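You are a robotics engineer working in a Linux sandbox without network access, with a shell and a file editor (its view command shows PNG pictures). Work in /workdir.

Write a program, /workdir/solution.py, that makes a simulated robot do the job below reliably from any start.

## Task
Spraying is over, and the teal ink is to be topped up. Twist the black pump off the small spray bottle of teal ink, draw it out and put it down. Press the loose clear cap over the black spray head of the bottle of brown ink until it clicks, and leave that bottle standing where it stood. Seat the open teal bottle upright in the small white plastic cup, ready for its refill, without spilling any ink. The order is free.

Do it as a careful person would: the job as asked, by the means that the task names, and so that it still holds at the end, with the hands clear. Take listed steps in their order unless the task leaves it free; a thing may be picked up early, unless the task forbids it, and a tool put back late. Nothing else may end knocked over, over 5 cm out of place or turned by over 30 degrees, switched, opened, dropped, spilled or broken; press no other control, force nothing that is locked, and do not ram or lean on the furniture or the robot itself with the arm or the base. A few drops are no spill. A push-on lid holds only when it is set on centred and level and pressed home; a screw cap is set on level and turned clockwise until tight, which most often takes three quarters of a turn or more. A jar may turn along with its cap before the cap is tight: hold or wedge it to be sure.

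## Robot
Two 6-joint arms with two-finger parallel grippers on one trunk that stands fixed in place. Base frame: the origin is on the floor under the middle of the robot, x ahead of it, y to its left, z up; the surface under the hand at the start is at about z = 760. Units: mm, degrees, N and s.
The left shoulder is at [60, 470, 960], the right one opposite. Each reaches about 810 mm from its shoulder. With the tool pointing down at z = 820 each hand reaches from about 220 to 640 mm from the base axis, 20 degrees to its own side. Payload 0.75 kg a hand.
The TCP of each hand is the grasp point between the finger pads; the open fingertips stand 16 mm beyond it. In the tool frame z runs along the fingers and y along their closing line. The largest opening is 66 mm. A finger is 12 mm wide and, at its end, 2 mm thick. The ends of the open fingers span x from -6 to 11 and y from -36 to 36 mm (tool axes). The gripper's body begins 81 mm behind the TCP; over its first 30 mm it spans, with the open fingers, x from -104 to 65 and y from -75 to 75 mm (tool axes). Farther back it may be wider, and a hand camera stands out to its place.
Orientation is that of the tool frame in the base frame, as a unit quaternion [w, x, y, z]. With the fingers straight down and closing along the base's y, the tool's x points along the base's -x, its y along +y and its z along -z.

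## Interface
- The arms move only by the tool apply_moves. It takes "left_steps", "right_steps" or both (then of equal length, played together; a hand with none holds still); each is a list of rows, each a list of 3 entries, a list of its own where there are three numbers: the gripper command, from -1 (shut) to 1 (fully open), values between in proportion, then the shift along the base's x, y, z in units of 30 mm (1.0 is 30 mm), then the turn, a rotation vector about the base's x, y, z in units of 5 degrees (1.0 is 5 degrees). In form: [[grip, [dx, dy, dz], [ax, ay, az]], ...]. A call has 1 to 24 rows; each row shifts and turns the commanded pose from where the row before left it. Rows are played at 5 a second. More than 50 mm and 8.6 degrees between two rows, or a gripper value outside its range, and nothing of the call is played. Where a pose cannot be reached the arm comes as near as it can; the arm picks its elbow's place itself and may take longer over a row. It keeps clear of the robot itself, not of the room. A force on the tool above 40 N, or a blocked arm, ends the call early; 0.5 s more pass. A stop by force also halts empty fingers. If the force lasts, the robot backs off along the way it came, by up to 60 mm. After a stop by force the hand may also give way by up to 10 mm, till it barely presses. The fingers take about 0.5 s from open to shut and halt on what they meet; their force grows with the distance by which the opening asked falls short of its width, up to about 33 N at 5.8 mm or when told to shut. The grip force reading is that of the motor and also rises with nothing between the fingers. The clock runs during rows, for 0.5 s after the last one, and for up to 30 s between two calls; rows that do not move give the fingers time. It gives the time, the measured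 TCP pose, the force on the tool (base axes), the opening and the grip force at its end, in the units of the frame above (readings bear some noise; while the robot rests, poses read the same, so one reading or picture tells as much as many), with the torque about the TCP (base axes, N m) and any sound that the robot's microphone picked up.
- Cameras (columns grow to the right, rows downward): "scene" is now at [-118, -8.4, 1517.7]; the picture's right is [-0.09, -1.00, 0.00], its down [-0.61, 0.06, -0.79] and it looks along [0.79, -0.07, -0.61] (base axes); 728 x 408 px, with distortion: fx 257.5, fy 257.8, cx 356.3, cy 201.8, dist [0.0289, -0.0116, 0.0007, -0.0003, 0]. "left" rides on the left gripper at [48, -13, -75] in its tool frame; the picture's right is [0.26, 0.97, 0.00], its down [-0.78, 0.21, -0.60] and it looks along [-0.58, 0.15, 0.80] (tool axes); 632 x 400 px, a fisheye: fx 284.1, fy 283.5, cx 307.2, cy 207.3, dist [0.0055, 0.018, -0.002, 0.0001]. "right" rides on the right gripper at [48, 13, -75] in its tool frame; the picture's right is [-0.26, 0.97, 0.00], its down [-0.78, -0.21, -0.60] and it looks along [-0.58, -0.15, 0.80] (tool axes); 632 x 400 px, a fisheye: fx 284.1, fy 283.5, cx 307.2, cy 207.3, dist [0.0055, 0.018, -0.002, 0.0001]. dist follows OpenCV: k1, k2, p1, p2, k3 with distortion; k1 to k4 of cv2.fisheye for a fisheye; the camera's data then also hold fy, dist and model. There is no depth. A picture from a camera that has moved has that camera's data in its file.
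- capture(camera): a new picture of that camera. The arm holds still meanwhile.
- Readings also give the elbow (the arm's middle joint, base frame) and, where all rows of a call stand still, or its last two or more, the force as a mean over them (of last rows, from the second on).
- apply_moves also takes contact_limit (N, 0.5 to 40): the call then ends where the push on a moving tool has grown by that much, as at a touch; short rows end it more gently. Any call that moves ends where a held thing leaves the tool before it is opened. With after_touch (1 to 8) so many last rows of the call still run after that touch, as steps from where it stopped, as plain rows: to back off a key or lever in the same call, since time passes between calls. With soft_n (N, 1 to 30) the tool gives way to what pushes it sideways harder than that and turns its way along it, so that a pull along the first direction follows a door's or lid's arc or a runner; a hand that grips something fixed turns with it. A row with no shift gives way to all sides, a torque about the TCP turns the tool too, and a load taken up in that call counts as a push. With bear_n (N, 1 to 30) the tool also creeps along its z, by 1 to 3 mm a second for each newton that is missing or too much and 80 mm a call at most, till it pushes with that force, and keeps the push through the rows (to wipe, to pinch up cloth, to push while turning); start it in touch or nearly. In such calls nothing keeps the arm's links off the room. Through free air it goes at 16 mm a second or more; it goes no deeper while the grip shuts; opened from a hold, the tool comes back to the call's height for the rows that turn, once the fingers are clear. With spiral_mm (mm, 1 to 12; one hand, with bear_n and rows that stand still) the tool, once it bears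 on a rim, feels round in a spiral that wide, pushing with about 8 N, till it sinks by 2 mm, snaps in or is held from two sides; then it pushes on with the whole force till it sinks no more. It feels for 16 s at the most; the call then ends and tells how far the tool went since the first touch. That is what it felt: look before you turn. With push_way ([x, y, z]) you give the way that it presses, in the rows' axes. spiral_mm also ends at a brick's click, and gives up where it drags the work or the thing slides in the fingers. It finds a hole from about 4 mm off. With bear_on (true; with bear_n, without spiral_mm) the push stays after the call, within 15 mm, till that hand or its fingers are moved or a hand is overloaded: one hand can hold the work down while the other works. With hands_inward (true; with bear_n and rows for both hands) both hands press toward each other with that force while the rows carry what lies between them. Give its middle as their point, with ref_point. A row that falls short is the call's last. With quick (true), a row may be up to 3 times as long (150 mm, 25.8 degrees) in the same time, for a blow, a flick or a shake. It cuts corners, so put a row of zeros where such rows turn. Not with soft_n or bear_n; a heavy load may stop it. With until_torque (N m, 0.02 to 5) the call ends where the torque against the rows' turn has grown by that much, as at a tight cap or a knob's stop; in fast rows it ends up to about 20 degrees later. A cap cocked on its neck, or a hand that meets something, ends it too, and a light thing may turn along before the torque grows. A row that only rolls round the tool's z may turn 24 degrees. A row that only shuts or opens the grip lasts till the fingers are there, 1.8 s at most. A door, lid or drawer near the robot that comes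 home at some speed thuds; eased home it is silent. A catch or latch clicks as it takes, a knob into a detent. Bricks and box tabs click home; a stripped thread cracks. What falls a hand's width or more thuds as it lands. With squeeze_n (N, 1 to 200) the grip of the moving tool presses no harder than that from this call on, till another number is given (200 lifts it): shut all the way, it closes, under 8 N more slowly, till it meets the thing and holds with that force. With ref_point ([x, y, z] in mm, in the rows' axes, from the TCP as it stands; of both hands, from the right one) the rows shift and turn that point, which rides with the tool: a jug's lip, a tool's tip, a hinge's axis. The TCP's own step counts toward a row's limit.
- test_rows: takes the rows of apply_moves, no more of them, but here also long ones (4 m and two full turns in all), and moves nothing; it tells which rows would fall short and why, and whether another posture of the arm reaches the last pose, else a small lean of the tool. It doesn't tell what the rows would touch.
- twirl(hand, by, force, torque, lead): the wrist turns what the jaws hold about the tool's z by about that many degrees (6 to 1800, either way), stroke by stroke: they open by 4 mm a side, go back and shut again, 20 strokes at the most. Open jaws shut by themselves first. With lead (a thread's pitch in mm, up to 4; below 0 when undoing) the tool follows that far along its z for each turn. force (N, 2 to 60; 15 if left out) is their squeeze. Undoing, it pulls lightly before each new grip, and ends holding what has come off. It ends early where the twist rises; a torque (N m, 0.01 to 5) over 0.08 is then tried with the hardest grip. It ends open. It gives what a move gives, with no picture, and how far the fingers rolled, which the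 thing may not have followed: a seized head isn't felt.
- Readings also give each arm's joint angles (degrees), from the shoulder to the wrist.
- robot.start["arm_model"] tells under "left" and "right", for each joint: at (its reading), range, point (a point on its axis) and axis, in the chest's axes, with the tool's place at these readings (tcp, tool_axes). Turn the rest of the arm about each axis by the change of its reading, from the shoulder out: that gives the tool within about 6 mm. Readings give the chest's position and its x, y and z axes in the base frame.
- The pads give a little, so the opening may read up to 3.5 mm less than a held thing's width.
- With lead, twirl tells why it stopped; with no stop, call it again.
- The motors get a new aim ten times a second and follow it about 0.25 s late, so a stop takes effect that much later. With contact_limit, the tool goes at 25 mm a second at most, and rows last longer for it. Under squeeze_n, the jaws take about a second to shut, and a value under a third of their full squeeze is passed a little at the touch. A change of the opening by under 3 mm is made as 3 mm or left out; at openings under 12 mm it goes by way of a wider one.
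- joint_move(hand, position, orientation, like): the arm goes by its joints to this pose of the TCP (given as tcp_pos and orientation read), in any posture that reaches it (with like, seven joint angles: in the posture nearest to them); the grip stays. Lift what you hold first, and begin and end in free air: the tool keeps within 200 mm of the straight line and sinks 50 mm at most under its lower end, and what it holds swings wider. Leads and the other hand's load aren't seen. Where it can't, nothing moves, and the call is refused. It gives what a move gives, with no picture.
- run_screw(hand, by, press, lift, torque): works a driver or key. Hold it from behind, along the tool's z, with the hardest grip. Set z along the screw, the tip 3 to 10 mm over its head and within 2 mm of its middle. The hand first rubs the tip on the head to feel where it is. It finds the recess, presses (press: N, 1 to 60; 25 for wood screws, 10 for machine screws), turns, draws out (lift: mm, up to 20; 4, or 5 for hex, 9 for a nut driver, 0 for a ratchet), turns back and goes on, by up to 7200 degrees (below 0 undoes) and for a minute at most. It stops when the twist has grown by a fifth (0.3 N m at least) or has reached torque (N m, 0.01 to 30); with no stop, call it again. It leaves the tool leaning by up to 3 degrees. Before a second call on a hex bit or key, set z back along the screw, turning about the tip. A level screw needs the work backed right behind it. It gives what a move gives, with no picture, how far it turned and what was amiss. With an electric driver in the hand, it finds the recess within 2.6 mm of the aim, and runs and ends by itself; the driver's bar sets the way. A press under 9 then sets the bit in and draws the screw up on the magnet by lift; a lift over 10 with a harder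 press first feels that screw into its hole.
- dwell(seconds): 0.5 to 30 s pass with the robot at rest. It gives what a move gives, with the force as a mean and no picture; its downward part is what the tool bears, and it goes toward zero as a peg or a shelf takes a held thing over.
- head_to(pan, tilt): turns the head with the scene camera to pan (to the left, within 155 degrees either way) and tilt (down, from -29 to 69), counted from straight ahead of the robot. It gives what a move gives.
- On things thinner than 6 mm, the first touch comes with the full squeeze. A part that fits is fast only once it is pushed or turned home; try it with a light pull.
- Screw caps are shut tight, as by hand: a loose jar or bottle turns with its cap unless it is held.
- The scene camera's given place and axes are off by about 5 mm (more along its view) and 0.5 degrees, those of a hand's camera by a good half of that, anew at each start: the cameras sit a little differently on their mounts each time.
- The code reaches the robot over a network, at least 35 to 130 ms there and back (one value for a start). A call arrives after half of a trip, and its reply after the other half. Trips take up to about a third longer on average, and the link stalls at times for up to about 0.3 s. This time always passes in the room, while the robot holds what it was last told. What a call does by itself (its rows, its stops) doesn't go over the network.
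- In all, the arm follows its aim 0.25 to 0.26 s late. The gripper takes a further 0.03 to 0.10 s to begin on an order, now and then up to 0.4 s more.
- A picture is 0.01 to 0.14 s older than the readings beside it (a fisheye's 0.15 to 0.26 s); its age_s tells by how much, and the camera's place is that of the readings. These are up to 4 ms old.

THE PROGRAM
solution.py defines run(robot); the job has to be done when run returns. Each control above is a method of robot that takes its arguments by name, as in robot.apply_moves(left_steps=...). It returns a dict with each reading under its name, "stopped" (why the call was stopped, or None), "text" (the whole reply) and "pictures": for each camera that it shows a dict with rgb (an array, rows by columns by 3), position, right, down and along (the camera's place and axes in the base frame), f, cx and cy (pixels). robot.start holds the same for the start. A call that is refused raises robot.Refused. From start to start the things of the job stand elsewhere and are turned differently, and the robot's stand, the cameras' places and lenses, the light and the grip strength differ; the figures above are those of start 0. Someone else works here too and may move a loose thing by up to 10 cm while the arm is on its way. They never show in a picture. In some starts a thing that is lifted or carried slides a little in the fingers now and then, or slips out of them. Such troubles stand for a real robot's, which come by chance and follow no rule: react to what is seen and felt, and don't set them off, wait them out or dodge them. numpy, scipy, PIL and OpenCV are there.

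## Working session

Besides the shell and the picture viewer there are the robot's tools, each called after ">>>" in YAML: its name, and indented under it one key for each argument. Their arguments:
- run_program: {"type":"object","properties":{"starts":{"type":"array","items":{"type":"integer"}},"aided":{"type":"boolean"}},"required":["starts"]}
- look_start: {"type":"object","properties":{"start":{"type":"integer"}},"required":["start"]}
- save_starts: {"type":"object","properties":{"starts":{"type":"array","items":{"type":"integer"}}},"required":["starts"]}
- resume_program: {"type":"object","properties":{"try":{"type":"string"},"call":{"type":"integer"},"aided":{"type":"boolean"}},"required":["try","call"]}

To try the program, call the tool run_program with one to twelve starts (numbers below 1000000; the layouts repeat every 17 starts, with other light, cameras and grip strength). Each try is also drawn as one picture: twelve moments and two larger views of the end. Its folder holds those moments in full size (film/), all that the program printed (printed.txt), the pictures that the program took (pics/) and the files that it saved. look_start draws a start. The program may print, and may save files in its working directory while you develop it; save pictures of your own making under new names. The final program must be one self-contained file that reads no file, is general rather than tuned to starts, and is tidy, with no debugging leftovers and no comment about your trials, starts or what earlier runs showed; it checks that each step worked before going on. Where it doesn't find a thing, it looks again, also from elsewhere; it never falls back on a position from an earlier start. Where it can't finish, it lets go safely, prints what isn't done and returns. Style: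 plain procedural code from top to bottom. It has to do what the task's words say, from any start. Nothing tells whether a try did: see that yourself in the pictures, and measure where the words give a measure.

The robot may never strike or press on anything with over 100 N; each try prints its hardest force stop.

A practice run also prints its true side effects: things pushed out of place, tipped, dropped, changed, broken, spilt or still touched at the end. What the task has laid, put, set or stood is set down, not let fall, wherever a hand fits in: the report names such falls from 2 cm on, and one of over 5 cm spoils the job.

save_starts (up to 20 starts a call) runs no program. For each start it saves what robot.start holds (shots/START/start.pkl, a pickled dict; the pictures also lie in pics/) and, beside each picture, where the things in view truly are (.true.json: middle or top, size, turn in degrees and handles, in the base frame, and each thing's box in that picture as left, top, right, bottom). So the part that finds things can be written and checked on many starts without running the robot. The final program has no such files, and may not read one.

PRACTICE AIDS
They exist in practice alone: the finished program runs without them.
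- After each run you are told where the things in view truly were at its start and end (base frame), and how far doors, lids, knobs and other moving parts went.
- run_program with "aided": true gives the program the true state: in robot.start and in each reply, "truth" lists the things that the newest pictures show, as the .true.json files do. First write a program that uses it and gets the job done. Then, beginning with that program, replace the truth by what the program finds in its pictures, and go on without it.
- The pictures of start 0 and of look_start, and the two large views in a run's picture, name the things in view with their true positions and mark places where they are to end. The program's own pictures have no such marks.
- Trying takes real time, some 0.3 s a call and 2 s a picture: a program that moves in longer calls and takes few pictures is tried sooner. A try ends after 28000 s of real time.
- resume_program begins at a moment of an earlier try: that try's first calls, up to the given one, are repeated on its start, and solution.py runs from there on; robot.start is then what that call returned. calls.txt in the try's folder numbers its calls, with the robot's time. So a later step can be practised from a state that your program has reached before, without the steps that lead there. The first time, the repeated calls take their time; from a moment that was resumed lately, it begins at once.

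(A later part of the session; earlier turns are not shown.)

```bash
cd /workdir && sed -n 420,900p /tmp/tidy.py
```

```text
        finger = patch < (0.6 * np.percentile(patch, 4) + 0.4 * np.percentile(patch, 70))
        labels = cv2.connectedComponents(finger.astype(np.uint8))[1]
        points = pixels[labels == np.bincount(labels[finger]).argmax()]
        tips.append(points[np.argmax(points @ way)])
    return np.array(tips)


def calibrate(views, centre):
    """Fit the joint offsets and camera mounts so that all views agree on the table's print."""
    cameras = HANDS + ("scene",)
    own = {hand: [view for view in views if view["camera"] == hand] for hand in HANDS}
    tips = {hand: fingertip_pixels(own[hand]) for hand in HANDS}
    spread = np.r_[[1.0, 0.7, 0.7, 2.5, 2.5, 2.5] * 2, [2, 2, 2, 0.3, 0.3, 0.3] * 2, [4, 4, 6, 0.5, 0.5, 0.5]]

    def unpack(x):
        parts = x.reshape(5, 6)
        return dict(zip(HANDS, parts[:2])), dict(zip(cameras, parts[2:]))

    def residuals(x, matches):
        offsets, fixes = unpack(x)
        positions, axes = map(np.array, zip(*(camera_place(view, offsets, fixes) for view in views)))
        first, second = matches[:, :2].astype(int).T
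        errors = []
        for i, j, a, b in ((first, second, matches[:, 2:5], matches[:, 5:]),
                           (second, first, matches[:, 5:], matches[:, 2:5])):
            ray = np.einsum("nij,nj->ni", axes[i], a)
            point = positions[i] + ray * ((PRINT_HEIGHT - positions[i, 2]) / ray[:, 2])[:, None]
            errors.append(280 * (unit(np.einsum("nji,nj->ni", axes[j], point - positions[j])) - b))
        errors = np.hstack(errors)
        errors = 0.2 * errors / (1 + (errors ** 2).sum(1, keepdims=True) / 2) ** 0.3
        tip_errors = [project(own[hand][0], FINGERTIP * [[1, -1, 1], [1, 1, 1]],
                              mounted(*state["mount"][hand], fixes[hand])) - tips[hand] for hand in HANDS]
        return np.r_[errors.ravel(), 2 * np.ravel(tip_errors), x / spread]

    x = np.zeros(30)
    for gate in (130, 12):
        matches = table_matches(views, centre, gate)
        x = least_squares(residuals, x, args=(matches,), x_scale=spread, max_nfev=30).x
        state["offset"], state["camera_fix"] = unpack(x)
        for view in views:
            view["place"] = camera_place(view, state["offset"], state["camera_fix"])
    counts = {name: sum(views[int(i)]["camera"] == name for i in matches[:, :2].ravel()) for name in cameras}
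    if min(counts[hand] for hand in HANDS) < 50:
        raise Failure("the cameras see too little of the table's print")


def park(hand, away=25.0):
    """Draw the hand up and aside, out of the way of the other arm and the cameras."""
    travel(hand, np.array([state["work_bearing"][hand] - away, -22, 100, 0, 90, 0]))


def work_centre():
    """The middle of the work: the stretch of table before the printed mat."""
    start_pan = state["reply"]["head pan, tilt"][0]
    for pan in (0, 40, -40, 80, -80):
        call("head_to", pan=start_pan + pan, tilt=45)
        view = look("scene")
        grid = table_grid((500, 0), 1200, 10)
        red, green, blue = cv2.split(sample(colours(view), project(view, grid)) / np.median(colours(view), (0, 1)))
        mat = (np.minimum(green, blue) > 1.2 * red + 0.05) & ((grid - view["place"][0]) @ view["place"][1][:, 2] > 300)
        count, labels = cv2.connectedComponents(cv2.dilate(mat.astype(np.uint8), np.ones((7, 7))))
        if count > 1 and np.bincount(labels[mat]).max() > 350:
            middle = grid[mat & (labels == np.bincount(labels[mat]).argmax())].mean(0)
            return middle - 270 * unit(middle * [1, 1, 0]), middle
    raise Failure("the work mat is not in sight")


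def survey(centre):
    """Pictures of the work from many postures of both arms."""
    state["work_bearing"] = {hand: -SIDE[hand] * bearing(hand, centre) for hand in HANDS}
    for hand in HANDS:
        park(hand)
    offset = centre - given_place(state["robot"].start["pictures"]["scene"])[0]
    call("head_to", pan=float(np.degrees(np.arctan2(offset[1], offset[0]))), tilt=48)
    views = [look("scene")]
    for hand in HANDS:
        for posture in SURVEY:
            travel(hand, np.array(posture, float) + [state["work_bearing"][hand], 0, 0, 0, 0, 0])
            views.append(look(hand))
        park(hand)
    return views


# ---------------------------------------------------------------- seeing the things

def wall(low, high, radius, shade, top_radius=None, count=6):
    """Edge samples on both outlines of a round wall: height, radius, azimuth, kind, shade."""
    return [(z, r, side, 0, shade) for side in (-90, 90)
            for z, r in zip(np.linspace(low, high, count), np.linspace(radius, top_radius or radius, count))]


def arc(height, radius, first, last, shade, count=9):
    """Edge samples on a ring, with the azimuth counted from the camera's side."""
    return [(height, radius, azimuth, 1, shade) for azimuth in np.linspace(first, last, count)]


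# Shade is 1 where the wall's inside or what is above a ring is the darker, -1 the reverse, 0 unknown.
BODY = arc(47.6, 15.2, -65, 65, 1) + arc(50, 15, -65, 65, -1) + arc(14.4, 15.2, -65, 65, -1) + wall(14, 48, 15.1, 0)
COLLAR = wall(66.5, 79.5, 13.6, 1, count=8) + arc(65.3, 13.4, -70, 70, 1, 11)
HEAD = wall(94, 103, 7, 1) + arc(104.5, 6.4, 110, 250, -1)
LABEL_FROM_ABOVE = arc(14.4, 15.2, -50, 50, -1, 7) + arc(47.6, 15.2, -50, 50, 1, 7)
PUMP_FROM_ABOVE = (arc(65.3, 13.4, -50, 50, 1, 11) + arc(81, 12, -50, 50, -1, 11)
                   + arc(104.5, 6.8, 100, 260, -1, 11) + arc(111.5, 10.9, 130, 230, 0, 7))
SHAPES = {name: np.array(samples) for name, samples in {
    "brown": BODY + COLLAR + HEAD + wall(82, 87, 10.1, 1, count=3),
    "teal": BODY + COLLAR + HEAD + wall(84, 110, 11.3, 0, count=4) + arc(111.5, 10.7, 110, 250, 0, 6),
    "body": BODY + arc(11, 15, -65, 65, 0),
    "cap": wall(2, 29, 11.4, 0, count=12) + arc(0, 11.1, -75, 75, 0, 10) + arc(30.6, 11.1, 0, 345, 0, 24),
    "cup": wall(6, 52, 23.9, 0, 31.3, 8) + arc(55.8, 31.1, 0, 348, 0, 30) + arc(0.5, 23.2, -60, 60, 0, 6),
    "head": HEAD + arc(104.8, 6.8, 100, 260, -1, 11),
    "held cap": arc(0, 11.4, -65, 65, 0, 18) + arc(0, 10.6, 130, 230, 0, 6) + arc(31, 11.2, -50, 50, 0, 8)
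    + arc(31, 11.3, 115, 245, 0, 18),
    "held teal": LABEL_FROM_ABOVE + PUMP_FROM_ABOVE,
    "held pump": PUMP_FROM_ABOVE,
}.items()}
# Scores that a thing has to reach in a search from afar, and in one close picture.
SURE = {"brown": 0.35, "teal": 0.35, "body": 0.35, "cap": 0.55, "cup": 0.5}
SURE_CLOSE = {"brown": 0.6, "teal": 0.6, "body": 0.55, "cap": 0.85, "cup": 0.9}
INK = {"brown": 1, "teal": -1, "body": -1}


def view_mask(view):
    """1 where the picture shows the room, 0 where it shows the hand's own fingers or nothing."""
    if "mask" in view:
        return view["mask"]
    rows, columns = view["grey"].shape
    mask = np.zeros((rows, columns), np.uint8)
    mask[2:-2, 2:-2] = 1
    if view["camera"] != "scene":
        y, x = np.mgrid[:rows, :columns]
        mask[np.hypot(x - view["picture"]["cx"], y - view["picture"]["cy"]) > 305] = 0
        mount = mounted(*state["mount"][view["camera"]], state["camera_fix"][view["camera"]])
        for side in (-1, 1):
            pixels = project(view, finger_outline(view["opening"], side), mount)
            cv2.fillConvexPoly(mask, cv2.convexHull(np.round(pixels).astype(np.int32)), 0)
    view["mask"] = cv2.erode(mask, np.ones((3, 3))).astype(np.float32)
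    return view["mask"]


def unmasked(view):
    """The view with the fingers' part of the picture kept, for looking at what lies between them."""
    return {key: view[key] for key in ("picture", "place")} | {"mask": np.ones_like(view["grey"])}


def slopes(view, blur):
    """Gradients of the logarithmic picture along columns and rows, for each colour; 0 where it is masked."""
    image = cv2.log(cv2.GaussianBlur(colours(view), (0, 0), blur) + 20)
    return [cv2.Sobel(image, -1, dx, 1 - dx, ksize=1, scale=1.25 * blur) * view_mask(view)[..., None] for dx in (1, 0)]


def edge_points(shape, feet, axes, eye):
    """Places and directions of a shape's edge samples, for many feet and axes, as seen from the eye."""
    height, radius, azimuth, ring, _ = shape.T
    away = eye - feet
    level = away - (away * axes).sum(-1, keepdims=True) * axes
    distance = np.linalg.norm(level, axis=-1, keepdims=True)
    front = unit(level)[:, None]
    across = np.cross(axes, unit(level))[:, None]
    grazing = np.sign(azimuth) * np.arccos(np.minimum(radius / distance, 1))
    angle = np.where(ring > 0, np.radians(azimuth), grazing)[..., None]
    outward = np.cos(angle) * front + np.sin(angle) * across
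    points = feet[:, None] + height[:, None] * axes[:, None] + radius[:, None] * outward
    darker = np.where(ring[:, None] > 0, axes[:, None], -outward)
    along = np.where(ring[:, None] > 0, np.cos(angle) * across - np.sin(angle) * front, axes[:, None])
    return points, along, darker


def edge_score(view, shape, feet, axes, blur):
    """How well the picture's edges fit the shape at each of these poses, and how much of it is in view."""
    points, along, darker = edge_points(shape, feet, np.broadcast_to(axes, feet.shape), view["place"][0])
    pixels = project(view, points)
    tangent = unit(project(view, points + 0.5 * along) - pixels)
    normal = tangent[..., ::-1] * [1, -1]
    normal *= np.sign(((project(view, points + 0.5 * darker) - pixels) * normal).sum(-1, keepdims=True))
    dx, dy = (sample(gradient, pixels) for gradient in slopes(view, blur))
    over = dx * normal[..., :1] + dy * normal[..., 1:]
    beside = dx * tangent[..., :1] + dy * tangent[..., 1:]
    size = np.linalg.norm(over, axis=-1)
    fit = np.where(shape[:, 4] == 0, size, -shape[:, 4] * over.sum(-1) / np.sqrt(3))
    softness = np.where(shape[:, 4] == 0, 0.04, 0.15)
    score = np.arcsinh(fit / softness) - np.arcsinh(np.linalg.norm(beside, axis=-1) / softness)
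    return score.mean(-1), sample(view_mask(view), pixels).mean(-1)


def fit_shape(views, shape, foot, axis=UP, shifts=np.eye(3)[:2] * 4, leans=()):
    """Search round a pose, along the given shifts of the foot and leans of the axis, for the best fit."""
    random = np.random.default_rng(0)
    ways = np.array([np.r_[way, 0, 0, 0] for way in shifts] + [np.r_[way] for way in leans])
    best, spread = np.zeros(len(ways)), np.eye(len(ways))
    for blur in (2.0, 2.0, 1.0, 1.0, 1.0, 1.0):
        tries = best + random.normal(size=(150 * len(ways), len(ways))) @ spread
        tries[0] = best
        poses = np.r_[foot, axis] + tries @ ways
        score = np.mean([edge_score(view, shape, poses[:, :3], unit(poses[:, 3:]), blur)[0] for view in views], 0)
        elite = tries[np.argsort(0.02 * (tries ** 2).sum(1) - score)[:12]]
        best = elite[0]
        spread = np.linalg.cholesky((elite - best).T @ (elite - best) / 8 + 0.04 * spread.T @ spread).T
    found = np.r_[foot, axis] + best @ ways
    return found[:3], unit(found[3:]), score.max()


def mean_score(views, shape, feet, blur, axes=UP):
    """The edge score of many poses over the views that show them; near views count for more."""
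    total, weights, axes = np.zeros(len(feet)), np.zeros(len(feet)), np.broadcast_to(axes, feet.shape)
    for view in views:
        near = 1 / (1 + (np.linalg.norm(feet - view["place"][0], axis=1) / 380) ** 4)
        seen = (sample(view_mask(view), project(view, feet + shape[:, 0].mean() * axes)) > 0.5) & (near > 0.08)
        if seen.any():
            score, shown = edge_score(view, shape, feet[seen], axes[seen], blur)
            total[seen] += near[seen] * score
            weights[seen] += near[seen] * shown
    return total / (weights + 0.1 * len(views) ** 0.8)


def ink_tint(views, foot, axis=UP):
    """Above 0 where the ink and the label's rings are redder than the table, below 0 where they are teal."""
    rings, tints = np.array(arc(6, 15, -40, 40, 0) + arc(48.8, 15.1, -40, 40, 0)), []
    for view in views:
        pixels = project(view, edge_points(rings, foot[None], axis[None], view["place"][0])[0][0])
        red, green, _ = cv2.split(colours(view))
        redness = (red - green) / (red + green + 10)
        table = np.percentile(redness[view["grey"] > np.percentile(view["grey"], 60)], 75)
        tints += list(sample(redness, pixels)[sample(view_mask(view), pixels) > 0.99] - table)
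    return np.mean(tints) if tints else 0.0


def search(name, views, centre, half):
    """Where a thing stands within a square of the table, or None."""
    shape = SHAPES[name]
    step = 4.0 if half > 200 else 2.5
    grid = table_grid(centre, half, step)
    reach = np.min([np.linalg.norm((grid - SHOULDER[hand])[..., :2], axis=-1) for hand in HANDS], 0)
    inside = (reach < 790) & (grid[..., 0] > PLATFORM_FRONT)
    for other, foot in state["things"].items():
        if other != name and other in SHAPES:
            inside &= np.linalg.norm(grid - foot, axis=-1) > 20
    scores = np.full(inside.shape, -1.0, np.float32)
    scores[inside] = mean_score(views, shape[::len(shape) // 14], grid[inside], 1.5)
    peaks = inside & (scores >= cv2.dilate(scores, np.ones((5, 5))))
    places = grid[peaks][np.argsort(-scores[peaks])[:40], None] + table_grid((0, 0), 0.75 * step, step / 4, 0).reshape(-1, 3)
    scores = mean_score(views, shape, places.reshape(-1, 3), 1.0).reshape(len(places), -1)
    for best in np.argsort(-scores.max(1)):
        foot, score = places[best, scores[best].argmax()], scores[best].max()
        if score < SURE[name]:
            break
        if name not in INK or INK[name] * ink_tint(views, foot) > 0:
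            return foot
    return None


def blackness(view, points):
    """1 for each point that a view shows black, -1 for each that it shows lighter, 0 for those it does not show."""
    pixels = project(view, points)
    black = sample(view["grey"], pixels) < 0.42 * np.percentile(view["grey"], 75)
    return np.where(black, 1, -1) * (sample(view_mask(view), pixels) > 0.99)


def search_fallen(views, centre, half):
    """If the teal bottle lies on its side within a square of the table: its middle, and the yaw toward its foot."""
    shape, grid = SHAPES["teal"], table_grid(centre, half, 2.5, TABLE + BULK["teal"][0])
    black = (np.sum([blackness(view, grid) for view in views], 0) >= 2) & (grid[..., 0] > PLATFORM_FRONT + 10)
    collars = grid[cv2.erode(black.astype(np.uint8), np.ones((3, 3))) > 0]
    if not len(collars):
        return None
    collars = collars[np.argsort(np.linalg.norm(collars - centre, axis=1))[:600]]
    axes = np.tile([turn([0, 0, yaw])[0] for yaw in range(0, 360, 4)], (len(collars), 1))
    feet = np.repeat(collars, 90, 0) - COLLAR_MIDDLE * axes
    for best in np.argsort(-mean_score(views, shape[::3], feet, 1.5, axes))[:3]:
        across = np.cross(UP, axes[best])
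        foot, axis, _ = fit_shape(views[-5:], shape, feet[best], axes[best], 2 * np.eye(3)[:2],
                                  [np.radians(2) * np.r_[-COLLAR_MIDDLE * across, across]])
        if mean_score(views, shape, foot[None], 1.0, axis)[0] > SURE["teal"] and ink_tint(views, foot, axis) < 0:
            return foot + BULK["teal"][1] / 2 * axis, np.degrees(np.arctan2(-axis[1], -axis[0]))
    return None


def hidden(view, points, name):
    """Which points of the table a standing thing hides from a view."""
    (radius, height), foot, eye = BULK[name], state["things"][name], view["place"][0]
    ray = (points - eye)[..., :2]
    part = np.clip(ray @ (foot - eye)[:2] / (ray ** 2).sum(-1), 1 - height / (eye[2] - TABLE), 1)
    return np.linalg.norm(eye[:2] + part[..., None] * ray - foot[:2], axis=-1) < radius + 8


def map_table(views, centre):
    """For a grid on the table, the distance to the nearest edge, print or thing that is not of the job."""
    step = 3.0
    grid = table_grid(centre, 480, step)
    nearest = np.min([np.linalg.norm(grid - foot, axis=-1) - BULK[name][0] for name, foot in state["things"].items()], 0)
    odd, seen = np.zeros(nearest.shape), np.zeros(nearest.shape)
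    for view in views:
        pixels = project(view, grid)
        shown = (sample(view_mask(view), pixels) > 0.99) & (unit(grid - view["place"][0])[..., 2] < -0.4)
        shown &= ~np.any([hidden(view, grid, name) for name in state["things"]], 0)
        if (shown & (nearest < 70)).sum() < 300:
            continue
        colour = np.log(sample(cv2.GaussianBlur(colours(view), (0, 0), 1.2), pixels) + 15)
        slope = np.linalg.norm(np.gradient(colour.mean(2)), axis=0)
        colour -= np.median(colour[shown & (nearest < 70)], 0)
        odd += shown & ((np.ptp(colour, axis=2) > 0.13) | (np.abs(colour.mean(2)) > 0.5) | (slope > 0.03))
        seen += shown
    taken = ((seen < 2) | (odd >= 0.5 * seen)) & (nearest > 25) | (grid[..., 0] < PLATFORM_FRONT)
    labels = cv2.connectedComponents(taken.astype(np.uint8))[1]
    taken &= np.bincount(labels.ravel())[labels] * step ** 2 > 250
    labels = cv2.connectedComponents((~taken).astype(np.uint8), connectivity=4)[1]
    bare = np.pad(labels == np.bincount(labels[nearest < 25]).argmax(), 1)
    state["table"] = grid, step * cv2.distanceTransform(bare.astype(np.uint8), cv2.DIST_L2, 5)[1:-1, 1:-1]


def free_spots(room):
    """Points of the bare table with this much room round them, each with the room that it has."""
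    spots, rooms = (values[::7, ::7] for values in state["table"])
    for name, foot in state["things"].items():
        rooms = np.minimum(rooms, np.linalg.norm(spots - foot, axis=-1) - BULK[name][0])
    return list(zip(spots[rooms >= room], rooms[rooms >= room]))
# ---------------------------------------------------------------- postures

def finger_outline(width, side):
    """Points on one finger in the tool frame, with the fingers this far apart."""
    return np.array([(x, side * (width / 2 + thickness), 16 - back) for back in range(0, 97, 16)
                     for x in (-6 - 0.12 * back, 9 + 0.1 * back) for thickness in (0, 2.5 + 0.4 * back)])


def hand_outline(width):
    """Points on the whole gripper in its tool frame."""
    points = list(finger_outline(width, -1)) + list(finger_outline(width, 1))
    points += itertools.product((-22, 22), (-75, -50, -25, 0, 25, 50, 75), (-81, -111))
    points += itertools.product((-111, -87, -63, -40), (-22, 0, 22), (-95, -134))
    points += itertools.product((44, 65), (-30, 0, 30), (-68, -100))
    points += itertools.product((-35, 35), (-35, 35), (-150, -200))
    return np.array(points, float)


def clearance(points, skip=()):
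    """Least distance of these points from the platform and the standing things."""
    gaps = [np.maximum(points[:, 0] - PLATFORM_FRONT, points[:, 2] - PLATFORM_TOP)]
    for name, foot in state["things"].items():
        if name not in skip:
            radius, height = BULK[name]
            gaps.append(np.maximum(np.linalg.norm((points - foot)[:, :2], axis=1) - radius,
                                   points[:, 2] - foot[2] - height))
    return np.min(gaps)


def posture(hand, position, axes):
    """Motor angles for a pose and their cost, which grows near full stretch and a straight wrist."""
    wrist = position - WRIST_TO_TCP * axes[:, 2]
    stretch = np.linalg.norm(wrist - SHOULDER[hand])
    if not 170 < stretch < 592:
        return None, np.inf
    q = np.array([-SIDE[hand] * bearing(hand, wrist), 15, 90, 0, 70, 0])
    for _ in range(12):
        now, now_axes, jacobian = forward(hand, q + state["offset"][hand])
        arm = jacobian[:3, :3] + np.cross(WRIST_TO_TCP * now_axes[:, 2], jacobian[3:, :3].T).T
        q[:3] += np.clip(np.degrees(np.linalg.solve(arm, wrist - now + WRIST_TO_TCP * now_axes[:, 2])), -20, 20)
    q[3:] = -state["offset"][hand][3:] + [0, 90, 0]
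    _, bent_axes, jacobian = forward(hand, q + state["offset"][hand])
    forearm, down = jacobian[3:, 3], bent_axes[:, 2]
    q[3] += np.degrees(np.arctan2(np.cross(forearm, down) @ axes[:, 2], down @ axes[:, 2]))
    q[4] += angle_between(jacobian[:3, 4] * -1, axes[:, 2]) - 90
    _, now_axes, jacobian = forward(hand, q + state["offset"][hand])
    q[5] += turn_between(now_axes, axes) @ jacobian[3:, 5]
    q = inverse(hand, position, axes, q)
    limits = state["model"][hand]["range"]
    if q is None or np.any(q < limits[:, 0] + 6) or np.any(q > limits[:, 1] - 6):
        return None, np.inf
    return q, max(0, stretch - 535, 260 - stretch) ** 2 / 120 + max(0, 22 - q[4]) ** 2 / 6 + max(0, abs(q[3]) - 60) / 4


def approach_cost(hand, position, axes, width, skip, rise):
    """Cost of coming straight down on a point with these tool axes."""
    points = position + hand_outline(width) @ axes.T
    gap = clearance(points, skip)
    if gap < 4 or points[:, 2].min() < TABLE + 1:
        return np.inf
    ways = (np.zeros(3), rise * UP, -60 * axes[:, 2])
    return max(0, 25 - gap) ** 2 / 8 + max(posture(hand, position + way, axes)[1] for way in ways)


def cheapest(options, further_cost, trouble):
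    """Of options (cost, choice), the choice that costs least together with its further cost."""
    least, best = np.inf, None
    for cost, choice in sorted(options, key=lambda option: option[0]):
        if cost < least:
            cost += further_cost(*choice)
            if cost < least:
                least, best = cost, choice
    if best is None:
        raise Failure(trouble)
    return best


def plan(hand, stops, width, skip, tilts):
    """The cheapest (cost, tilt, swing) that serves all stops, each given as (position, rise above it)."""
    best = (1e3, 0, 0)
    for tilt in tilts:
        for swing in (0, 20, -20, 40, -40, 60, -60, 90, -90):
            cost = 0.6 * abs(tilt) + abs(swing) / 15
            for position, rise in stops:
                if cost < best[0]:
                    axes = tool_axes(bearing(hand, position) + swing, tilt)
                    cost += approach_cost(hand, position, axes, width, skip, rise)
            best = min(best, (cost, tilt, swing))
    return best


# ---------------------------------------------------------------- moving among the things

def high_point(hand, position, axes):
    """A pose that the arm can take well above this one, drawn in toward the shoulder if need be."""
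    inward = unit((SHOULDER[hand] - position) * [1, 1, 0])
    height = max(position[2], TABLE + (220 if hand in state["held"] else 195))
    options = []
    for way in range(0, 200, 20):
        point = np.r_[(position + way * inward)[:2], height]
        q, cost = posture(hand, point, axes)
        options.append((cost + way / 8, way, point, q))
    cost, _, point, q = min(options)
    if q is None:
        raise Failure("the %s hand cannot get above %s" % (hand, np.round(position)))
    return point, q


def rise(hand):
    position, axes = pose(hand)
    if position[2] < TABLE + 190:
        point = high_point(hand, position, axes)[0]
        if position[2] < TABLE + 130 and np.linalg.norm((point - position)[:2]) > 10:
            move(hand, np.r_[position[:2], TABLE + 140], axes, step=30)
        move(hand, point, axes, step=30)


def reach_over(hand, position, axes):
    """Bring the hand over the things and down to a pose."""
    rise(hand)
    point, q = high_point(hand, position, axes)
    travel(hand, q)
    if position[2] < TABLE + 130 and np.linalg.norm((point - position)[:2]) > 10:
        move(hand, np.r_[position[:2], TABLE + 140], axes, step=30)
    move(hand, position, axes, step=30)


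def clear_away(hand):
    rise(hand)
    park(hand)


def heading(hand, point, swing):
    """The level direction in which a hand faces at a point."""
    yaw = np.radians(bearing(hand, point) + swing)
    return np.array([np.cos(yaw), np.sin(yaw), 0.0])


def stance(hand, point, grip):
    """Tool axes at a point for a grip, which is a tilt and a swing."""
    return tool_axes(bearing(hand, point) + grip[1], grip[0])


def facing(hand):
    return unit(np.cross(pose(hand)[1][:, 1], UP))


# ---------------------------------------------------------------- finding the things again

def look_past_held(hand):
    """A picture in which whatever the hand holds is masked."""
    view = look(hand)
    if holds(hand):
        radius, height = BULK[holds(hand)]
        box = np.array(list(itertools.product((-radius, radius), (-radius, radius), (-3, height + 3))))
        pixels = project(view, held_place(hand)[0] + box)
        cv2.fillConvexPoly(view_mask(view), cv2.convexHull(np.round(pixels).astype(np.int32)), 0)
    return view


def look_over(hand, centre):
    """Pictures of the table round a point, from five places above it, with the hand leaning as it does."""
    rise(hand)
    way = heading(hand, centre, 0)
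    axes = turn(np.degrees(np.cross(facing(hand), way))) @ pose(hand)[1]
    views = []
```

```bash
cd /workdir && sed -n 900,1270p /tmp/tidy.py
```

```text
    views = []
    for ahead, aside in ((-20, 0), (-80, 70), (-80, -70), (20, -70), (20, 70)):
        point = centre + ahead * way + aside * np.cross(UP, way) - 190 * axes[:, 2]
        point += max(0, 140 - (point - WRIST_TO_TCP * axes[:, 2] - SHOULDER[hand]) @ way) * way
        move(hand, high_point(hand, point, axes)[0], axes, step=25)
        views.append(look_past_held(hand))
    return views


def seek(hand, name, around):
    """Search for a thing round a point, and then farther off and from other sides."""
    views = []
    for half, shift in ((130, (0, 0, 0)), (160, (0, 150, 0)), (200, (0, -150, 0)), (260, (-120, 0, 0)), (320, (120, 0, 0))):
        views += look_over(hand, np.maximum(around + shift, [PLATFORM_FRONT, -np.inf, TABLE]))
        foot = search(name, views, around, half)
        if foot is not None:
            state["things"][name] = foot
            return
        fallen = search_fallen(views, around, half) if name == "teal" else None
        if fallen:
            state["fallen"], state["things"][name] = fallen, on_table(fallen[0])
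            raise Failure("the teal bottle has fallen over")
    raise Failure("the %s is nowhere to be seen" % name)


def locate(hand, name):
    """Measure a standing thing from where the hand is, and return the view. If it has gone, seek it."""
    last = state["things"][name]
    view = look(hand)
    foot, _, score = fit_shape([view], SHAPES[name], last)
    if score < SURE_CLOSE[name] * (0.7 if np.linalg.norm(foot - last) < 5 else 1.0):
        seek(hand, name, last)
        raise Failure("the %s was not where it had been seen" % name)
    state["things"][name] = foot
    return view


# ---------------------------------------------------------------- taking and putting

def holds(hand):
    """The name of what a hand holds, or None."""
    if hand in state["held"] and opening(hand) < 14:
        held = state["held"].pop(hand)
        print("The %s has slipped out of the %s hand." % (held["name"], hand))
        state["things"][held["name"]] = on_table(pose(hand)[0])
    return state["held"][hand]["name"] if hand in state["held"] else None


def held_place(hand):
    """Foot and axis of what a hand holds."""
    if hand not in state["held"]:
        raise Failure("the %s hand is empty" % hand)
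    position, axes = pose(hand)
    return position + axes @ state["held"][hand]["foot"], unit(axes @ state["held"][hand]["axis"])


def holding_pose(hand, foot, way, axis=UP):
    """The tool's pose that gives the held thing this foot and axis, with the hand facing this way."""
    held = state["held"][hand]
    own = unit(held["axis"])
    side = unit(np.cross(axis, way))
    axes = np.column_stack([np.cross(side, axis), side, axis]) @ np.array([np.cross([0, 1, 0], own), [0, 1, 0], own])
    return foot - axes @ held["foot"], axes


def carry(hand, foot, way=None, axis=UP, step=15.0, within=None):
    move(hand, *holding_pose(hand, foot, facing(hand) if way is None else way, axis), step, within)


def creep(hand, foot, slack=0.3):
    """Lower the held thing to a place, or till it touches lightly, keeping it right over that place.

    Only the two shoulder joints and the wrist's bend move, so that the elbow's friction cannot lead it
    astray. At a touch it sinks no more, though the shoulder's command leads by slack more than on the
    first, free stretch.
    """
    top = height = held_place(hand)[0][2]
    free_lead = -np.inf
    for _ in range(70):
        q, now = angles(hand), held_place(hand)[0]
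        position, _, jacobian = forward(hand, q + state["offset"][hand])
        lever = np.radians(jacobian[:3] + np.cross(jacobian[3:].T, now - position).T)
        miss, lead, change = foot - now, state["command"][hand][1] - q[1], np.zeros(6)
        if top - now[2] < 7:
            free_lead = min(max(free_lead, lead), friction(hand, q)[1, 1] + 0.5)
        sunk, height = height - now[2], now[2]
        if miss[2] > -1 or lead > free_lead + slack and sunk < 0.7:
            return
        if lead > free_lead + slack:
            relax(hand)
            continue
        if np.linalg.norm(miss[:2]) < (0.8 if lead <= free_lead else 2.0):
            change[1] = CREEP_FORCE * -jacobian[2, 1] / 1000 / STIFFNESS[1]
        change[[0, 4]] = np.linalg.solve(lever[:2, [0, 4]], 0.6 * miss[:2] - lever[:2, 1] * change[1])
        nudge(hand, change)


def look_at_held(hand, view=None):
    """Measure how the held thing has slid or turned between the fingers. Returns how far it has sunk."""
    view = view or look(hand)
    name = holds(hand)
    (foot, axis), (position, axes), held = held_place(hand), pose(hand), state["held"][hand]
    shape = SHAPES.get("held " + name, SHAPES["body"])
    if name != "body":
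        view = unmasked(view)
    slides = np.arange(-18 if name == "cap" else -30, 2.1, 0.5)
    scores = edge_score(view, shape, foot + np.outer(slides, axis), axis, 1.5)[0]
    slide = slides[np.argmax(scores + 0.25 * (np.abs(slides) <= 2))]
    fits = [(foot + (slide if abs(slide) > 2 else 0) * axis, axis, scores.max())]
    if name != "cap":
        across = np.cross(axes[:, 1], axis)
        pivot = np.radians(1.0) * np.r_[np.cross(axes[:, 1], foot - position), across]
        for start, spread in ((fits[0][0], 1.2), (foot, 3.0), (foot, 6.0)):
            if len(fits) == 1 or max(fit[2] for fit in fits) < 1.0:
                fits.append(fit_shape([view], shape, start, axis, [spread * axis, spread * across, 0.7 * axes[:, 1]],
                                      [spread * pivot]))
    found, found_axis, score = max(fits[-3:], key=lambda fit: fit[2])
    if score > 0.65:
        held.update(foot=axes.T @ (found - position), axis=axes.T @ found_axis, sunk=held["sunk"] + (foot - found) @ axis)
    return held["sunk"]


def clamp(hand, name, foot, squeeze=25, axis=UP):
    """Shut the fingers on a thing and note how it lies in them."""
    reached = set_grip(hand, 0, squeeze)
    if abs(reached - WIDTH[name]) > 2.7:
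        set_grip(hand, GRASP_OPENING)
        raise Failure("the %s hand has shut to %.0f mm, not on the %s" % (hand, reached, name))
    position, axes = pose(hand)
    state["held"][hand] = {"name": name, "foot": axes.T @ (foot - position) * [1, 0, 1],
                           "axis": axes.T @ axis * [1, 0, 1], "sunk": 0.0}
    state["things"].pop(name, None)


def let_go(hand, width):
    """Open a little, so that what clings to a pad is not dragged along, and then to this width."""
    relax(hand)
    if state["held"].pop(hand, None) and width > opening(hand) + 9:
        set_grip(hand, opening(hand) + 5)
    set_grip(hand, width)


def withdraw(hand, top):
    """Go straight up till the fingertips are above this height."""
    position, axes = pose(hand)
    move(hand, np.r_[position[:2], max(position[2], top + 24)], axes, step=10)


def hover(hand, grasp, axes):
    """Bring the open hand to where its camera shows the place of a grasp well."""
    point = grasp - (60 + angle_between(axes[:, 2], -UP)) * axes[:, 2]
    set_grip(hand, GRASP_OPENING)
    reach_over(hand, np.r_[point[:2], max(point[2], TABLE + 140)], axes)


def take(hand, name, grip):
    """Grasp a standing thing from above."""
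    things, above = state["things"], GRASP[name] * UP
    axes = stance(hand, things[name], grip)
    hover(hand, things[name] + above, axes)
    locate(hand, name)
    move(hand, things[name] + above, axes, step=10, within=1.0)
    if name == "cap":
        # From so near, the clear cap's rims tell its distance badly: the picture only has to confirm its place.
        foot, _, score = fit_shape([look(hand)], SHAPES[name], things[name], shifts=1.5 * np.eye(3))
        if score < 0.55 or np.linalg.norm((foot - things[name])[:2]) > 5:
            raise Failure("the cap is no longer where it was seen")
    else:
        locate(hand, name)
    if np.linalg.norm(things[name] + above - pose(hand)[0]) > 1.5:
        move(hand, things[name] + above, axes, within=0.8)
    clamp(hand, name, things[name])


def put_down(hand, foot, width):
    """Lower the held thing at this place till it stands, and open to a width."""
    if np.linalg.norm(held_place(hand)[0] - foot) > 16:
        carry(hand, foot + 10 * UP, step=10, within=2.0)
    creep(hand, foot - 25 * UP)
    name = holds(hand)
    if name and held_place(hand)[0][2] > foot[2] + 30:
        raise Failure("the %s has met something above its place" % name)
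    let_go(hand, width)
    if name:
        state["things"][name] = foot


def pick_up(hand, name, grip):
    """Take a standing thing and lift it a little; if it slips, set it down and take it afresh."""
    for _ in range(4):
        take(hand, name, grip)
        foot = held_place(hand)[0]
        carry(hand, foot + 12 * UP, step=6)
        if look_at_held(hand) < 7:
            return
        print("The %s has slid in the fingers; taking it afresh." % name)
        put_down(hand, foot, GRASP_OPENING)
    raise Failure("the %s keeps slipping" % name)


def carry_over(hand, foot, way):
    """Carry the held thing upright over the other things, till it hangs above this place or just short of it."""
    start = held_place(hand)[0]
    height = max(min(start[2], TABLE + 135), foot[2], TABLE + 25)
    if clearance(np.linspace(np.r_[start[:2], height], np.r_[foot[:2], height], 20)) < 35:
        height = max(height, TABLE + 135)
    if start[2] < height - 2:
        carry(hand, np.r_[start[:2], height])
        look_at_held(hand)
    position, axes = holding_pose(hand, np.r_[foot[:2], height], way)
    points = [position - short * heading(hand, position, 0) for short in range(0, 41, 10)]
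    move(hand, next((point for point in points if posture(hand, point, axes)[0] is not None), position), axes)
    look_at_held(hand)


def stand_on(hand, spot, way):
    """Stand the held thing on a spot of the table and check that it stands."""
    name = holds(hand)
    carry_over(hand, spot, way)
    put_down(hand, spot, GRASP_OPENING)
    withdraw(hand, TABLE + BULK[name][1])
    locate(hand, name)


def stand_aside(hand):
    """Stand the held thing on a free spot near by."""
    foot = held_place(hand)[0]
    options = [(np.linalg.norm(spot - foot) / 10 + max(0, 70 - room) + abs(swing) / 4,
                (spot, heading(hand, spot, swing))) for spot, room in free_spots(30) for swing in (0, 40, -40)]
    stand_on(hand, *cheapest(
        options, lambda spot, way: approach_cost(hand, *holding_pose(hand, spot, way), GRASP_OPENING, (), 130),
        "there is no free spot for the %s" % holds(hand)))


def lying_grasp(middle, yaw, tilt):
    """The tool's pose on the collar of a lying bottle whose foot points toward yaw."""
    ahead = BULK["teal"][1] / 2 - COLLAR_MIDDLE - 2 - 8 * np.sin(np.radians(tilt))
    return middle + turn([0, 0, yaw]) @ [ahead, 0, 4], tool_axes(yaw, tilt, 180)


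def lying_cost(hand, middle, yaw, tilt):
    return approach_cost(hand, *lying_grasp(middle, yaw, tilt), GRASP_OPENING, ("teal",), 60)


def lift_fallen(hand, middle, yaw, tilt):
    """Grasp the lying teal bottle by its collar and lift it."""
    (grasp, axes), axis = lying_grasp(middle, yaw, tilt), -turn([0, 0, yaw])[:, 0]
    state["things"]["teal"] = on_table(middle)
    set_grip(hand, GRASP_OPENING)
    reach_over(hand, grasp + 45 * UP, axes)
    move(hand, grasp, axes, step=8, within=1.5)
    clamp(hand, "teal", middle - BULK["teal"][1] / 2 * axis, axis=axis)
    move(hand, grasp + 60 * UP, axes, step=8)


def turning_cost(hand, middle, yaw, tilt):
    """Cost of laying the bottle here with this tilt, taking it with a lean and standing it on its foot."""
    standing = on_table(middle) + GRASP["teal"] * UP, tool_axes(yaw + 180, 90 - RIGHTING_TILT)
    return (lying_cost(hand, middle, yaw, tilt) + lying_cost(hand, middle, yaw, RIGHTING_TILT)
            + approach_cost(hand, *standing, GRASP_OPENING, ("teal",), 60))


def stand_up(middle, yaw):
    """Lay the fallen teal bottle across the arm's way, where a leaning hand can take it and stand it upright."""
    options = [(abs(skew) + abs(tilt) / 5, (hand, middle, yaw + skew, tilt))
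               for hand in HANDS for skew in (0, 12, -12) for tilt in range(-30, 31, 15)]
    hand, _, yaw, tilt = cheapest(options, lying_cost, "no hand can reach the fallen teal bottle")
    options = [(np.linalg.norm(spot - middle) / 10 + max(0, 80 - room),
                (hand, np.r_[spot[:2], middle[2]], bearing(hand, spot) + swing, tilt))
               for spot, room in free_spots(55) for swing in (90, -90, 110, -110)]
    _, spot, spot_yaw, _ = cheapest(options, turning_cost, "there is no room to turn the fallen teal bottle")
    lift_fallen(hand, middle, yaw, tilt)
    point, axes = lying_grasp(spot, spot_yaw, tilt)
    reach_over(hand, point + 30 * UP, axes)
    move(hand, point, axes, step=4)
    let_go(hand, GRASP_OPENING)
    lift_fallen(hand, spot, spot_yaw, RIGHTING_TILT)
    stand_on(hand, on_table(spot), facing(hand))
    clear_away(hand)


def free_hands():
    """Get both hands empty and out of the way."""
    leave_meeting()
    for hand in sorted(HANDS, key=lambda hand: pose(hand)[0][2]):
        if holds(hand) in GRASP:
            stand_aside(hand)
        if pose(hand)[0][2] < TABLE + 190:
            set_grip(hand, max(opening(hand), 36))
        clear_away(hand)


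# ---------------------------------------------------------------- the cap

def aim_at_head(hand):
    """Where the held cap has to come down: the foot of the bottle as its spray head shows it."""
    view, way = locate(hand, "brown"), facing(hand)
    look_at_held(hand, view)
    foot = fit_shape([view], SHAPES["brown"], state["things"]["brown"], shifts=1.5 * np.eye(3))[0]
    head = fit_shape([view], SHAPES["head"], foot, shifts=[way])[0]
    return head - HEAD_OUTLINE * way


def set_cap_on(hand, grip):
    """Lower the cap over the spray head, without pressing that, and leave it on the pump's seat."""
    pick_up(hand, "cap", grip)
    aim = state["things"]["brown"]
    way = heading(hand, aim, grip[1])
    leaning = unit(UP - np.tan(np.radians(2.5)) * way)
    carry_over(hand, aim + 130 * UP, way)
    for shift in (0.0, -1.0, 1.0):
        for height, within in ((126, None), (116, 1.5)):
            carry(hand, aim + height * UP, way, leaning, within=within)
            aim = aim_at_head(hand) + shift * way
        creep(hand, aim + (HEAD_TOP - 6) * UP, 0.12)
        look_at_held(hand)
        if held_place(hand)[0][2] < aim[2] + HEAD_TOP - 3.5:
            creep(hand, aim + (SEAT_TOP - 5) * UP)
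            let_go(hand, 36)
            state["cap loose"] = hand, grip
            return withdraw(hand, aim[2] + 119)
    raise Failure("the cap does not go over the spray head")


def press_cap(hand):
    """Press on the cap's top with the shut fingertips, harder and harder, till it snaps home."""
    top = state["things"]["brown"] + 115 * UP
    axes = pose(hand)[1]
    tip = axes @ (FINGERTIP * [1, 0, 1])
    look(hand)
    set_grip(hand, 0, 10)
    move(hand, top + 7 * UP - tip, axes, step=5, within=1.0)
    state["heard"] = ""
    follow(hand, line(hand, top - tip, axes, 3), force=2)
    for force in (8, 13, 18, 23, 28, 32):
        if "snap" in state["heard"]:
            break
        q = inverse(hand, np.r_[(top - tip)[:2], pose(hand)[0][2]], axes, angles(hand))
        follow(hand, [q, q], force)
    relax(hand)
    withdraw(hand, top[2] + 10)
    set_grip(hand, FULL_OPENING)
    if "snap" not in state["heard"]:
        raise Failure("the cap has not clicked")
    del state["cap loose"]
    locate(hand, "brown")


def take_cap_back(hand, grip):
    """Lift a cap that has not gone home off the bottle and stand it on the table."""
    things, above = state["things"], (SEAT_TOP + GRASP["cap"]) * UP
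    axes = stance(hand, things["brown"], grip)
    hover(hand, things["brown"] + above, axes)
    locate(hand, "brown")
    move(hand, things["brown"] + above, axes, step=8, within=1.0)
    clamp(hand, "cap", things["brown"] + SEAT_TOP * UP)
    del state["cap loose"]
    carry(hand, things["brown"] + 135 * UP, step=5)
    stand_aside(hand)


def cap_brown_bottle():
    things = state["things"]
    free_hands()
    if "cap loose" in state:
        take_cap_back(*state["cap loose"])
        free_hands()
    if "cap" in things:
        stops = [(things["cap"] + GRASP["cap"] * UP, 120), (things["brown"] + (SEAT_TOP + GRASP["cap"]) * UP, 30)]
        cost, *grip, hand = min(plan(hand, stops, GRASP_OPENING, ("cap", "brown"), range(0, 56, 5)) + (hand,) for hand in HANDS)
        set_cap_on(hand, grip)
```

```bash
cd /workdir && sed -n 1270,1600p /tmp/tidy.py
```

```text
        set_cap_on(hand, grip)
        press_cap(hand)


# ---------------------------------------------------------------- the teal bottle

def upright_plan(foot):
    """Cost and grip for the left hand to take the teal bottle with its fingers straight down."""
    return plan("left", [(foot + GRASP["teal"] * UP, 60)], GRASP_OPENING, ("teal",), [0])


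def bring_near():
    """Stand the teal bottle where the left hand can take it from straight above."""
    foot, above = state["things"]["teal"], GRASP["teal"] * UP
    spots = [(np.linalg.norm(spot - foot) / 20 + max(0, 80 - room) / 3, tuple(spot)) for spot, room in free_spots(35)
             if 300 < np.linalg.norm((spot - SHOULDER["left"])[:2]) < 540]
    options = []
    for cost, spot in sorted(spots)[:12]:
        spot = np.array(spot)
        cost += 2 * upright_plan(spot)[0]
        for hand in HANDS:
            extra, *grip = plan(hand, [(foot + above, 30), (spot + above, 30)], GRASP_OPENING, ("teal",), range(0, 51, 10))
            options.append((cost + extra, len(options), hand, grip, spot))
    if not options:
        raise Failure("there is no free spot for the teal bottle")
    cost, _, hand, grip, spot = min(options)
    pick_up(hand, "teal", grip)
    stand_on(hand, spot, heading(hand, spot, grip[1]))
    clear_away(hand)


def meeting_place():
    """Where the two hands can hold the bottle together: its foot, and the right hand's axes."""
    options = []
    for foot in itertools.product((300, 340, 380), (60, 100, 140), (910, 940, 1000)):
        foot = np.array(foot, float)
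        axes, upright = tool_axes(bearing("right", foot) + 25, 90, 180), stance("left", foot, (0, 0))
        cost = sum(posture("left", foot + (GRASP["teal"] + rise) * UP, upright)[1] for rise in (0, DRAW))
        for back in (0, 70):
            point = foot + SIDE_GRASP * UP - back * axes[:, 2]
            gap = clearance(point + hand_outline(FULL_OPENING) @ axes.T)
            cost += posture("right", point, axes)[1] + max(0, 30 - gap) ** 2 / 8
        options.append((cost, len(options), foot, axes))
    return min(options)[2:]


def leave_meeting():
    """Open the right hand and draw it back from the place where the hands meet."""
    if "meeting" in state:
        foot, axes = state["meeting"]
        let_go("right", FULL_OPENING)
        move("right", foot + SIDE_GRASP * UP - 70 * axes[:, 2], axes, step=10)
        move("right", foot + (SIDE_GRASP + 60) * UP - 110 * axes[:, 2], axes)
        del state["meeting"]
        park("right")


def sight_body(foot, axis, spread):
    """Measure foot and axis of the teal bottle from the right hand; the left turns it if its label faces away."""
    leans = [np.radians(1.5) * np.r_[-30 * way, way] for way in np.eye(3)[:2]]
    for angle in (None, 120, -120):
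        if angle:
            roll("left", angle)
        view = look("right")
        for wider in (1, 2):
            *found, score = fit_shape([view], SHAPES["body"], foot, axis, wider * spread * np.eye(3), leans)
            if score > 0.9 and np.linalg.norm(found[0] - foot) < 28:
                return found
    raise Failure("the right hand does not see the teal bottle")


def hold_between():
    """Lift the teal bottle by its collar with the left hand and take its body with the right."""
    free_hands()
    if "fallen" in state:
        stand_up(*state.pop("fallen"))
    if upright_plan(state["things"]["teal"])[0] > 12:
        bring_near()
    pick_up("left", "teal", upright_plan(state["things"]["teal"])[1:])
    foot, axes = meeting_place()
    carry_over("left", foot, heading("left", foot, 0))
    carry("left", foot, heading("left", foot, 0), within=1.5)
    look_at_held("left")
    foot, axis = held_place("left")
    set_grip("right", FULL_OPENING)
    travel("right", posture("right", foot + (SIDE_GRASP + 60) * UP - 110 * axes[:, 2], axes)[0])
    state["meeting"] = foot, axes
    for back, spread in ((70, 6), (35, 3), (SIDE_DEPTH + 6, 2), (SIDE_DEPTH, 1.5)):
        move("right", foot + SIDE_GRASP * axis - back * axes[:, 2], axes, step=12, within=2.0 if back > 30 else 1.0)
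        foot, axis = sight_body(foot, axis, spread)
        axes = turn(np.degrees(np.cross(axes[:, 0], axis) @ axes[:, 2]) * axes[:, 2]) @ axes
    clamp("right", "body", foot, axis=axis)
    look_at_held("right")
    (left_foot, left_axis), (foot, axis) = held_place("left"), held_place("right")
    state["between arms"] = left_foot - foot + GRASP["teal"] * (left_axis - axis)


def offered():
    """Foot and axis of the bottle in the right hand, as the left arm has to aim at it."""
    foot, axis = held_place("right")
    return foot + state["between arms"], axis


def roll(hand, goal, pull=None):
    """Turn the last joint alone; with a pull, the hand draws upward with that force meanwhile."""
    q = angles(hand)
    back, ahead = friction(hand, q)
    command = q + (back + ahead) / 2
    if pull is not None:
        command[1] = q[1] + back[1]
        command += forward(hand, q)[2][2] / 1000 * pull / STIFFNESS
    play(hand, [np.r_[command[:5], angle] for angle in np.linspace(q[5], goal, int(abs(goal - q[5]) / 8) + 3)[1:]])


def pump_lift():
    """How far the pump in the left hand has risen from its seat on the bottle."""
    return (held_place("left")[0] - offered()[0])[2]


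def undo_stroke():
    """Take the collar afresh, turn it two thirds of a turn and try whether a light pull lifts it."""
    look_at_held("right")
    let_go("left", 38)
    foot, axis = offered()
    if np.linalg.norm(foot + GRASP["teal"] * axis - pose("left")[0]) > 4:
        move("left", foot + GRASP["teal"] * axis, step=8, within=1.0)
    roll("left", -120)
    clamp("left", "teal", foot, axis=axis)
    roll("left", 120, 2)
    roll("left", 120, 6)
    if pump_lift() > 5.5:
        look_at_held("right")
        state["held"]["left"]["name"] = "pump"
        look_at_held("left")
        if pump_lift() < 4:
            state["held"]["left"]["name"] = "teal"


def twist_off():
    """Undo the collar stroke by stroke, till it is loose, and draw the pump out."""
    if holds("left") == "teal" and not holds("right"):
        hold_between()
    for _ in range(4):
        if holds("left") != "pump":
            undo_stroke()
    if holds("left") != "pump":
        set_grip("right", 0)
        raise Failure("the pump has not come loose")
    for _ in range(3):
        if pump_lift() < DRAW - 8:
            move("left", pose("left")[0] + (DRAW - pump_lift()) * UP, step=6)
            look_at_held("left")
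    look_at_held("right")


def beside(point, axes):
    """A pose of the left hand, swung round its shoulder to the side away from the right hand."""
    swing = turn([0, 0, 20])
    return SHOULDER["left"] + swing @ (point - SHOULDER["left"]), swing @ axes


def pump_spot(height):
    """A free spot for the pump, and the tool's pose there, that the left arm reaches clear of the right."""
    position, axes = pose("right")
    others = np.vstack([position + hand_outline(30) @ axes.T, position + 20 * axes[:, 2]])
    options = []
    for (spot, room), swing in itertools.product(free_spots(40), (0, 30, -30, 60, -60, 90, -90)):
        axes = stance("left", spot, (50, swing))
        point = spot - 25 * heading("left", spot, swing) + 21 * UP
        wrist = point - WRIST_TO_TCP * axes[:, 2]
        if bearing("left", wrist) > bearing("left", position) + 15 and np.linalg.norm(wrist - SHOULDER["left"]) < 590:
            points = point + hand_outline(45) @ axes.T
            apart = np.linalg.norm((points[:, None] - others)[..., :2], axis=-1).min()
            cost = max(0, 85 - room) / 2 + max(0, 100 - apart) ** 2 / 60 + abs(swing) / 15
            if apart > 40:
                options.append((cost, (spot, point, axes)))
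    return cheapest(options, lambda _, point, axes: approach_cost("left", point, axes, 45, (), height - point[2]),
                    "there is no free spot for the pump")


def pump_in_sight():
    """Whether the left hand's camera shows the black pump lying round its spot."""
    return (blackness(look("left"), table_grid(state["things"]["pump"], 70, 2, TABLE + 13)) > 0).sum() > 80


def lay_pump_down():
    """Lean the pump over, set the end of its tube on the table and lower the collar after it."""
    height = state["meeting"][0][2] + 160
    if holds("left"):
        spot, point, axes = pump_spot(height)
        position = pose("left")[0]
        if position[2] < height:
            move("left", np.r_[position[:2], height])
        elif np.linalg.norm((position - state["meeting"][0])[:2]) < 60:
            move("left", *beside(*pose("left")))
        travel("left", posture("left", np.r_[point[:2], height], axes)[0])
        move("left", point + 60 * UP, axes)
        move("left", point + (30 + 0.6 * look_at_held("left")) * UP, axes, step=8)
        set_grip("left", 0, 8)
        move("left", point, axes, step=4)
        let_go("left", 45)
        state["things"]["pump"] = spot
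        move("left", point + 30 * UP, axes, step=8)
    seen = pump_in_sight()
    move("left", np.r_[pose("left")[0][:2], height])
    if not seen:
        above = np.r_[state["things"]["pump"][:2], height]
        travel("left", high_point("left", above, stance("left", above, (0, 0)))[1])
        if not pump_in_sight():
            state["undone"].append("laying the pump down (it is not seen on its spot)")


def cup_plan(stops=()):
    """Cost and grip for the left hand to stand the open bottle in the cup."""
    stops = [(state["things"]["cup"] + (CUP_FLOOR + GRASP["body"]) * UP, 90), *stops]
    return plan("left", stops, 38, ("cup", "body"), range(0, 36, 5))


def take_over():
    """Pass the open bottle from the right hand to the left, which takes it by its shoulder."""
    if holds("right"):
        look_at_held("right")
        foot, axis = offered()
        grasp = foot + GRASP["body"] * axis
        axes = turn(np.degrees(np.cross(UP, axis))) @ stance("left", grasp, (cup_plan()[1], 0))
        let_go("left", GRASP_OPENING)
        if np.linalg.norm((pose("left")[0] - grasp)[:2]) > 30:
            rise("left")
            travel("left", posture("left", *beside(grasp + 90 * UP, axes))[0])
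        move("left", grasp + 80 * UP, axes)
        move("left", grasp + 25 * UP, axes, step=8, within=1.5)
        move("left", grasp, axes, step=8, within=0.8)
        clamp("left", "body", foot, axis=axis)
    leave_meeting()
    look_at_held("left")


def seat_in_cup():
    """Stand the open bottle in the cup; if the grip does not suit the cup's place, by way of the table."""
    things = state["things"]
    if holds("left"):
        ways = [heading("left", things["cup"], swing) for swing in (0, 20, -20, 40, -40, 60, -60, 90, -90)]
        costs = [approach_cost("left", *holding_pose("left", things["cup"] + CUP_FLOOR * UP, way), 38, ("cup",), 90)
                 for way in ways]
        if min(costs) > 40:
            stand_aside("left")
        way = ways[np.argmin(costs + 0.3 * np.arange(len(ways)))]
    if not holds("left") and "body" in things:
        grip = cup_plan([(things["body"] + GRASP["body"] * UP, 60)])[1:]
        pick_up("left", "body", grip)
        way = heading("left", things["cup"], grip[1])
    if holds("left"):
        carry_over("left", things["cup"] + 80 * UP, way)
        for height, within in ((80, 1.5), (40, 1.0)):
            carry("left", things["cup"] + height * UP, way, step=10, within=within)
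            look_at_held("left", locate("left", "cup"))
        put_down("left", things["cup"] + CUP_FLOOR * UP + 1.5 * way, 33.5)
        things.pop("body", None)
        withdraw("left", TABLE + 85)
        set_grip("left", FULL_OPENING)
    view = locate("left", "cup")
    foot, _, score = fit_shape([view], SHAPES["body"], things["cup"] + CUP_FLOOR * UP)
    if score < 0.45 or np.linalg.norm(foot - things["cup"]) > 12:
        raise Failure("the teal bottle is not seen standing in the cup")


# ---------------------------------------------------------------- the job

def look_round():
    """Calibrate the arms and cameras, find the things and map the free table."""
    centre, mat = work_centre()
    views = survey(centre)
    calibrate(views, (centre + mat) / 2)
    names = ("brown", "teal", "cup", "cap")
    for name in names:
        foot = search(name, views[1:], centre, 420)
        if foot is not None:
            state["things"][name] = foot
    for name in names:
        if name not in state["things"]:
            hand = min(HANDS, key=lambda hand: np.linalg.norm(centre - SHOULDER[hand]) - 100 * SIDE[hand])
            reach_over(hand, centre + 220 * UP, stance(hand, centre, (15, 0)))
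            seek(hand, name, centre)
            clear_away(hand)
    map_table(views[1:], centre)


def attempt(step, tries):
    """Do a step, and again after a mishap. Returns whether it worked."""
    for _ in range(tries):
        try:
            step()
            return True
        except (Failure, state["robot"].Refused) as trouble:
            print("Trouble: %s." % str(trouble).rstrip("."))
    return False


def do_in_turn(*steps):
    """Do steps that build on each other; from the first that fails on, note them as not done."""
    for count, (step, _) in enumerate(steps):
        if not attempt(step, 7):
            state["undone"] += [words for _, words in steps[count:]]
            return


def wind_up():
    """Put down whatever the hands still hold, and draw them away."""
    if holds("left") == "pump":
        attempt(lay_pump_down, 1)
    if holds("right") == "body":
        attempt(take_over, 2)
    if holds("right") != "body" and "work_bearing" in state:
        attempt(free_hands, 2)


def run(robot):
    begin(robot)
    if attempt(look_round, 3):
        do_in_turn((cap_brown_bottle, "capping the brown bottle"))
        do_in_turn((hold_between, "taking hold of the teal bottle"),
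                   (twist_off, "twisting the pump off"),
                   (lay_pump_down, "laying the pump down"),
                   (take_over, "passing the open bottle to the left hand"),
                   (seat_in_cup, "seating the teal bottle in the cup"))
    else:
        state["undone"].append("any of the job, since its things were not found")
    wind_up()
    print("Not done: %s." % ", ".join(state["undone"]) if state["undone"] else "The job is done.")
```

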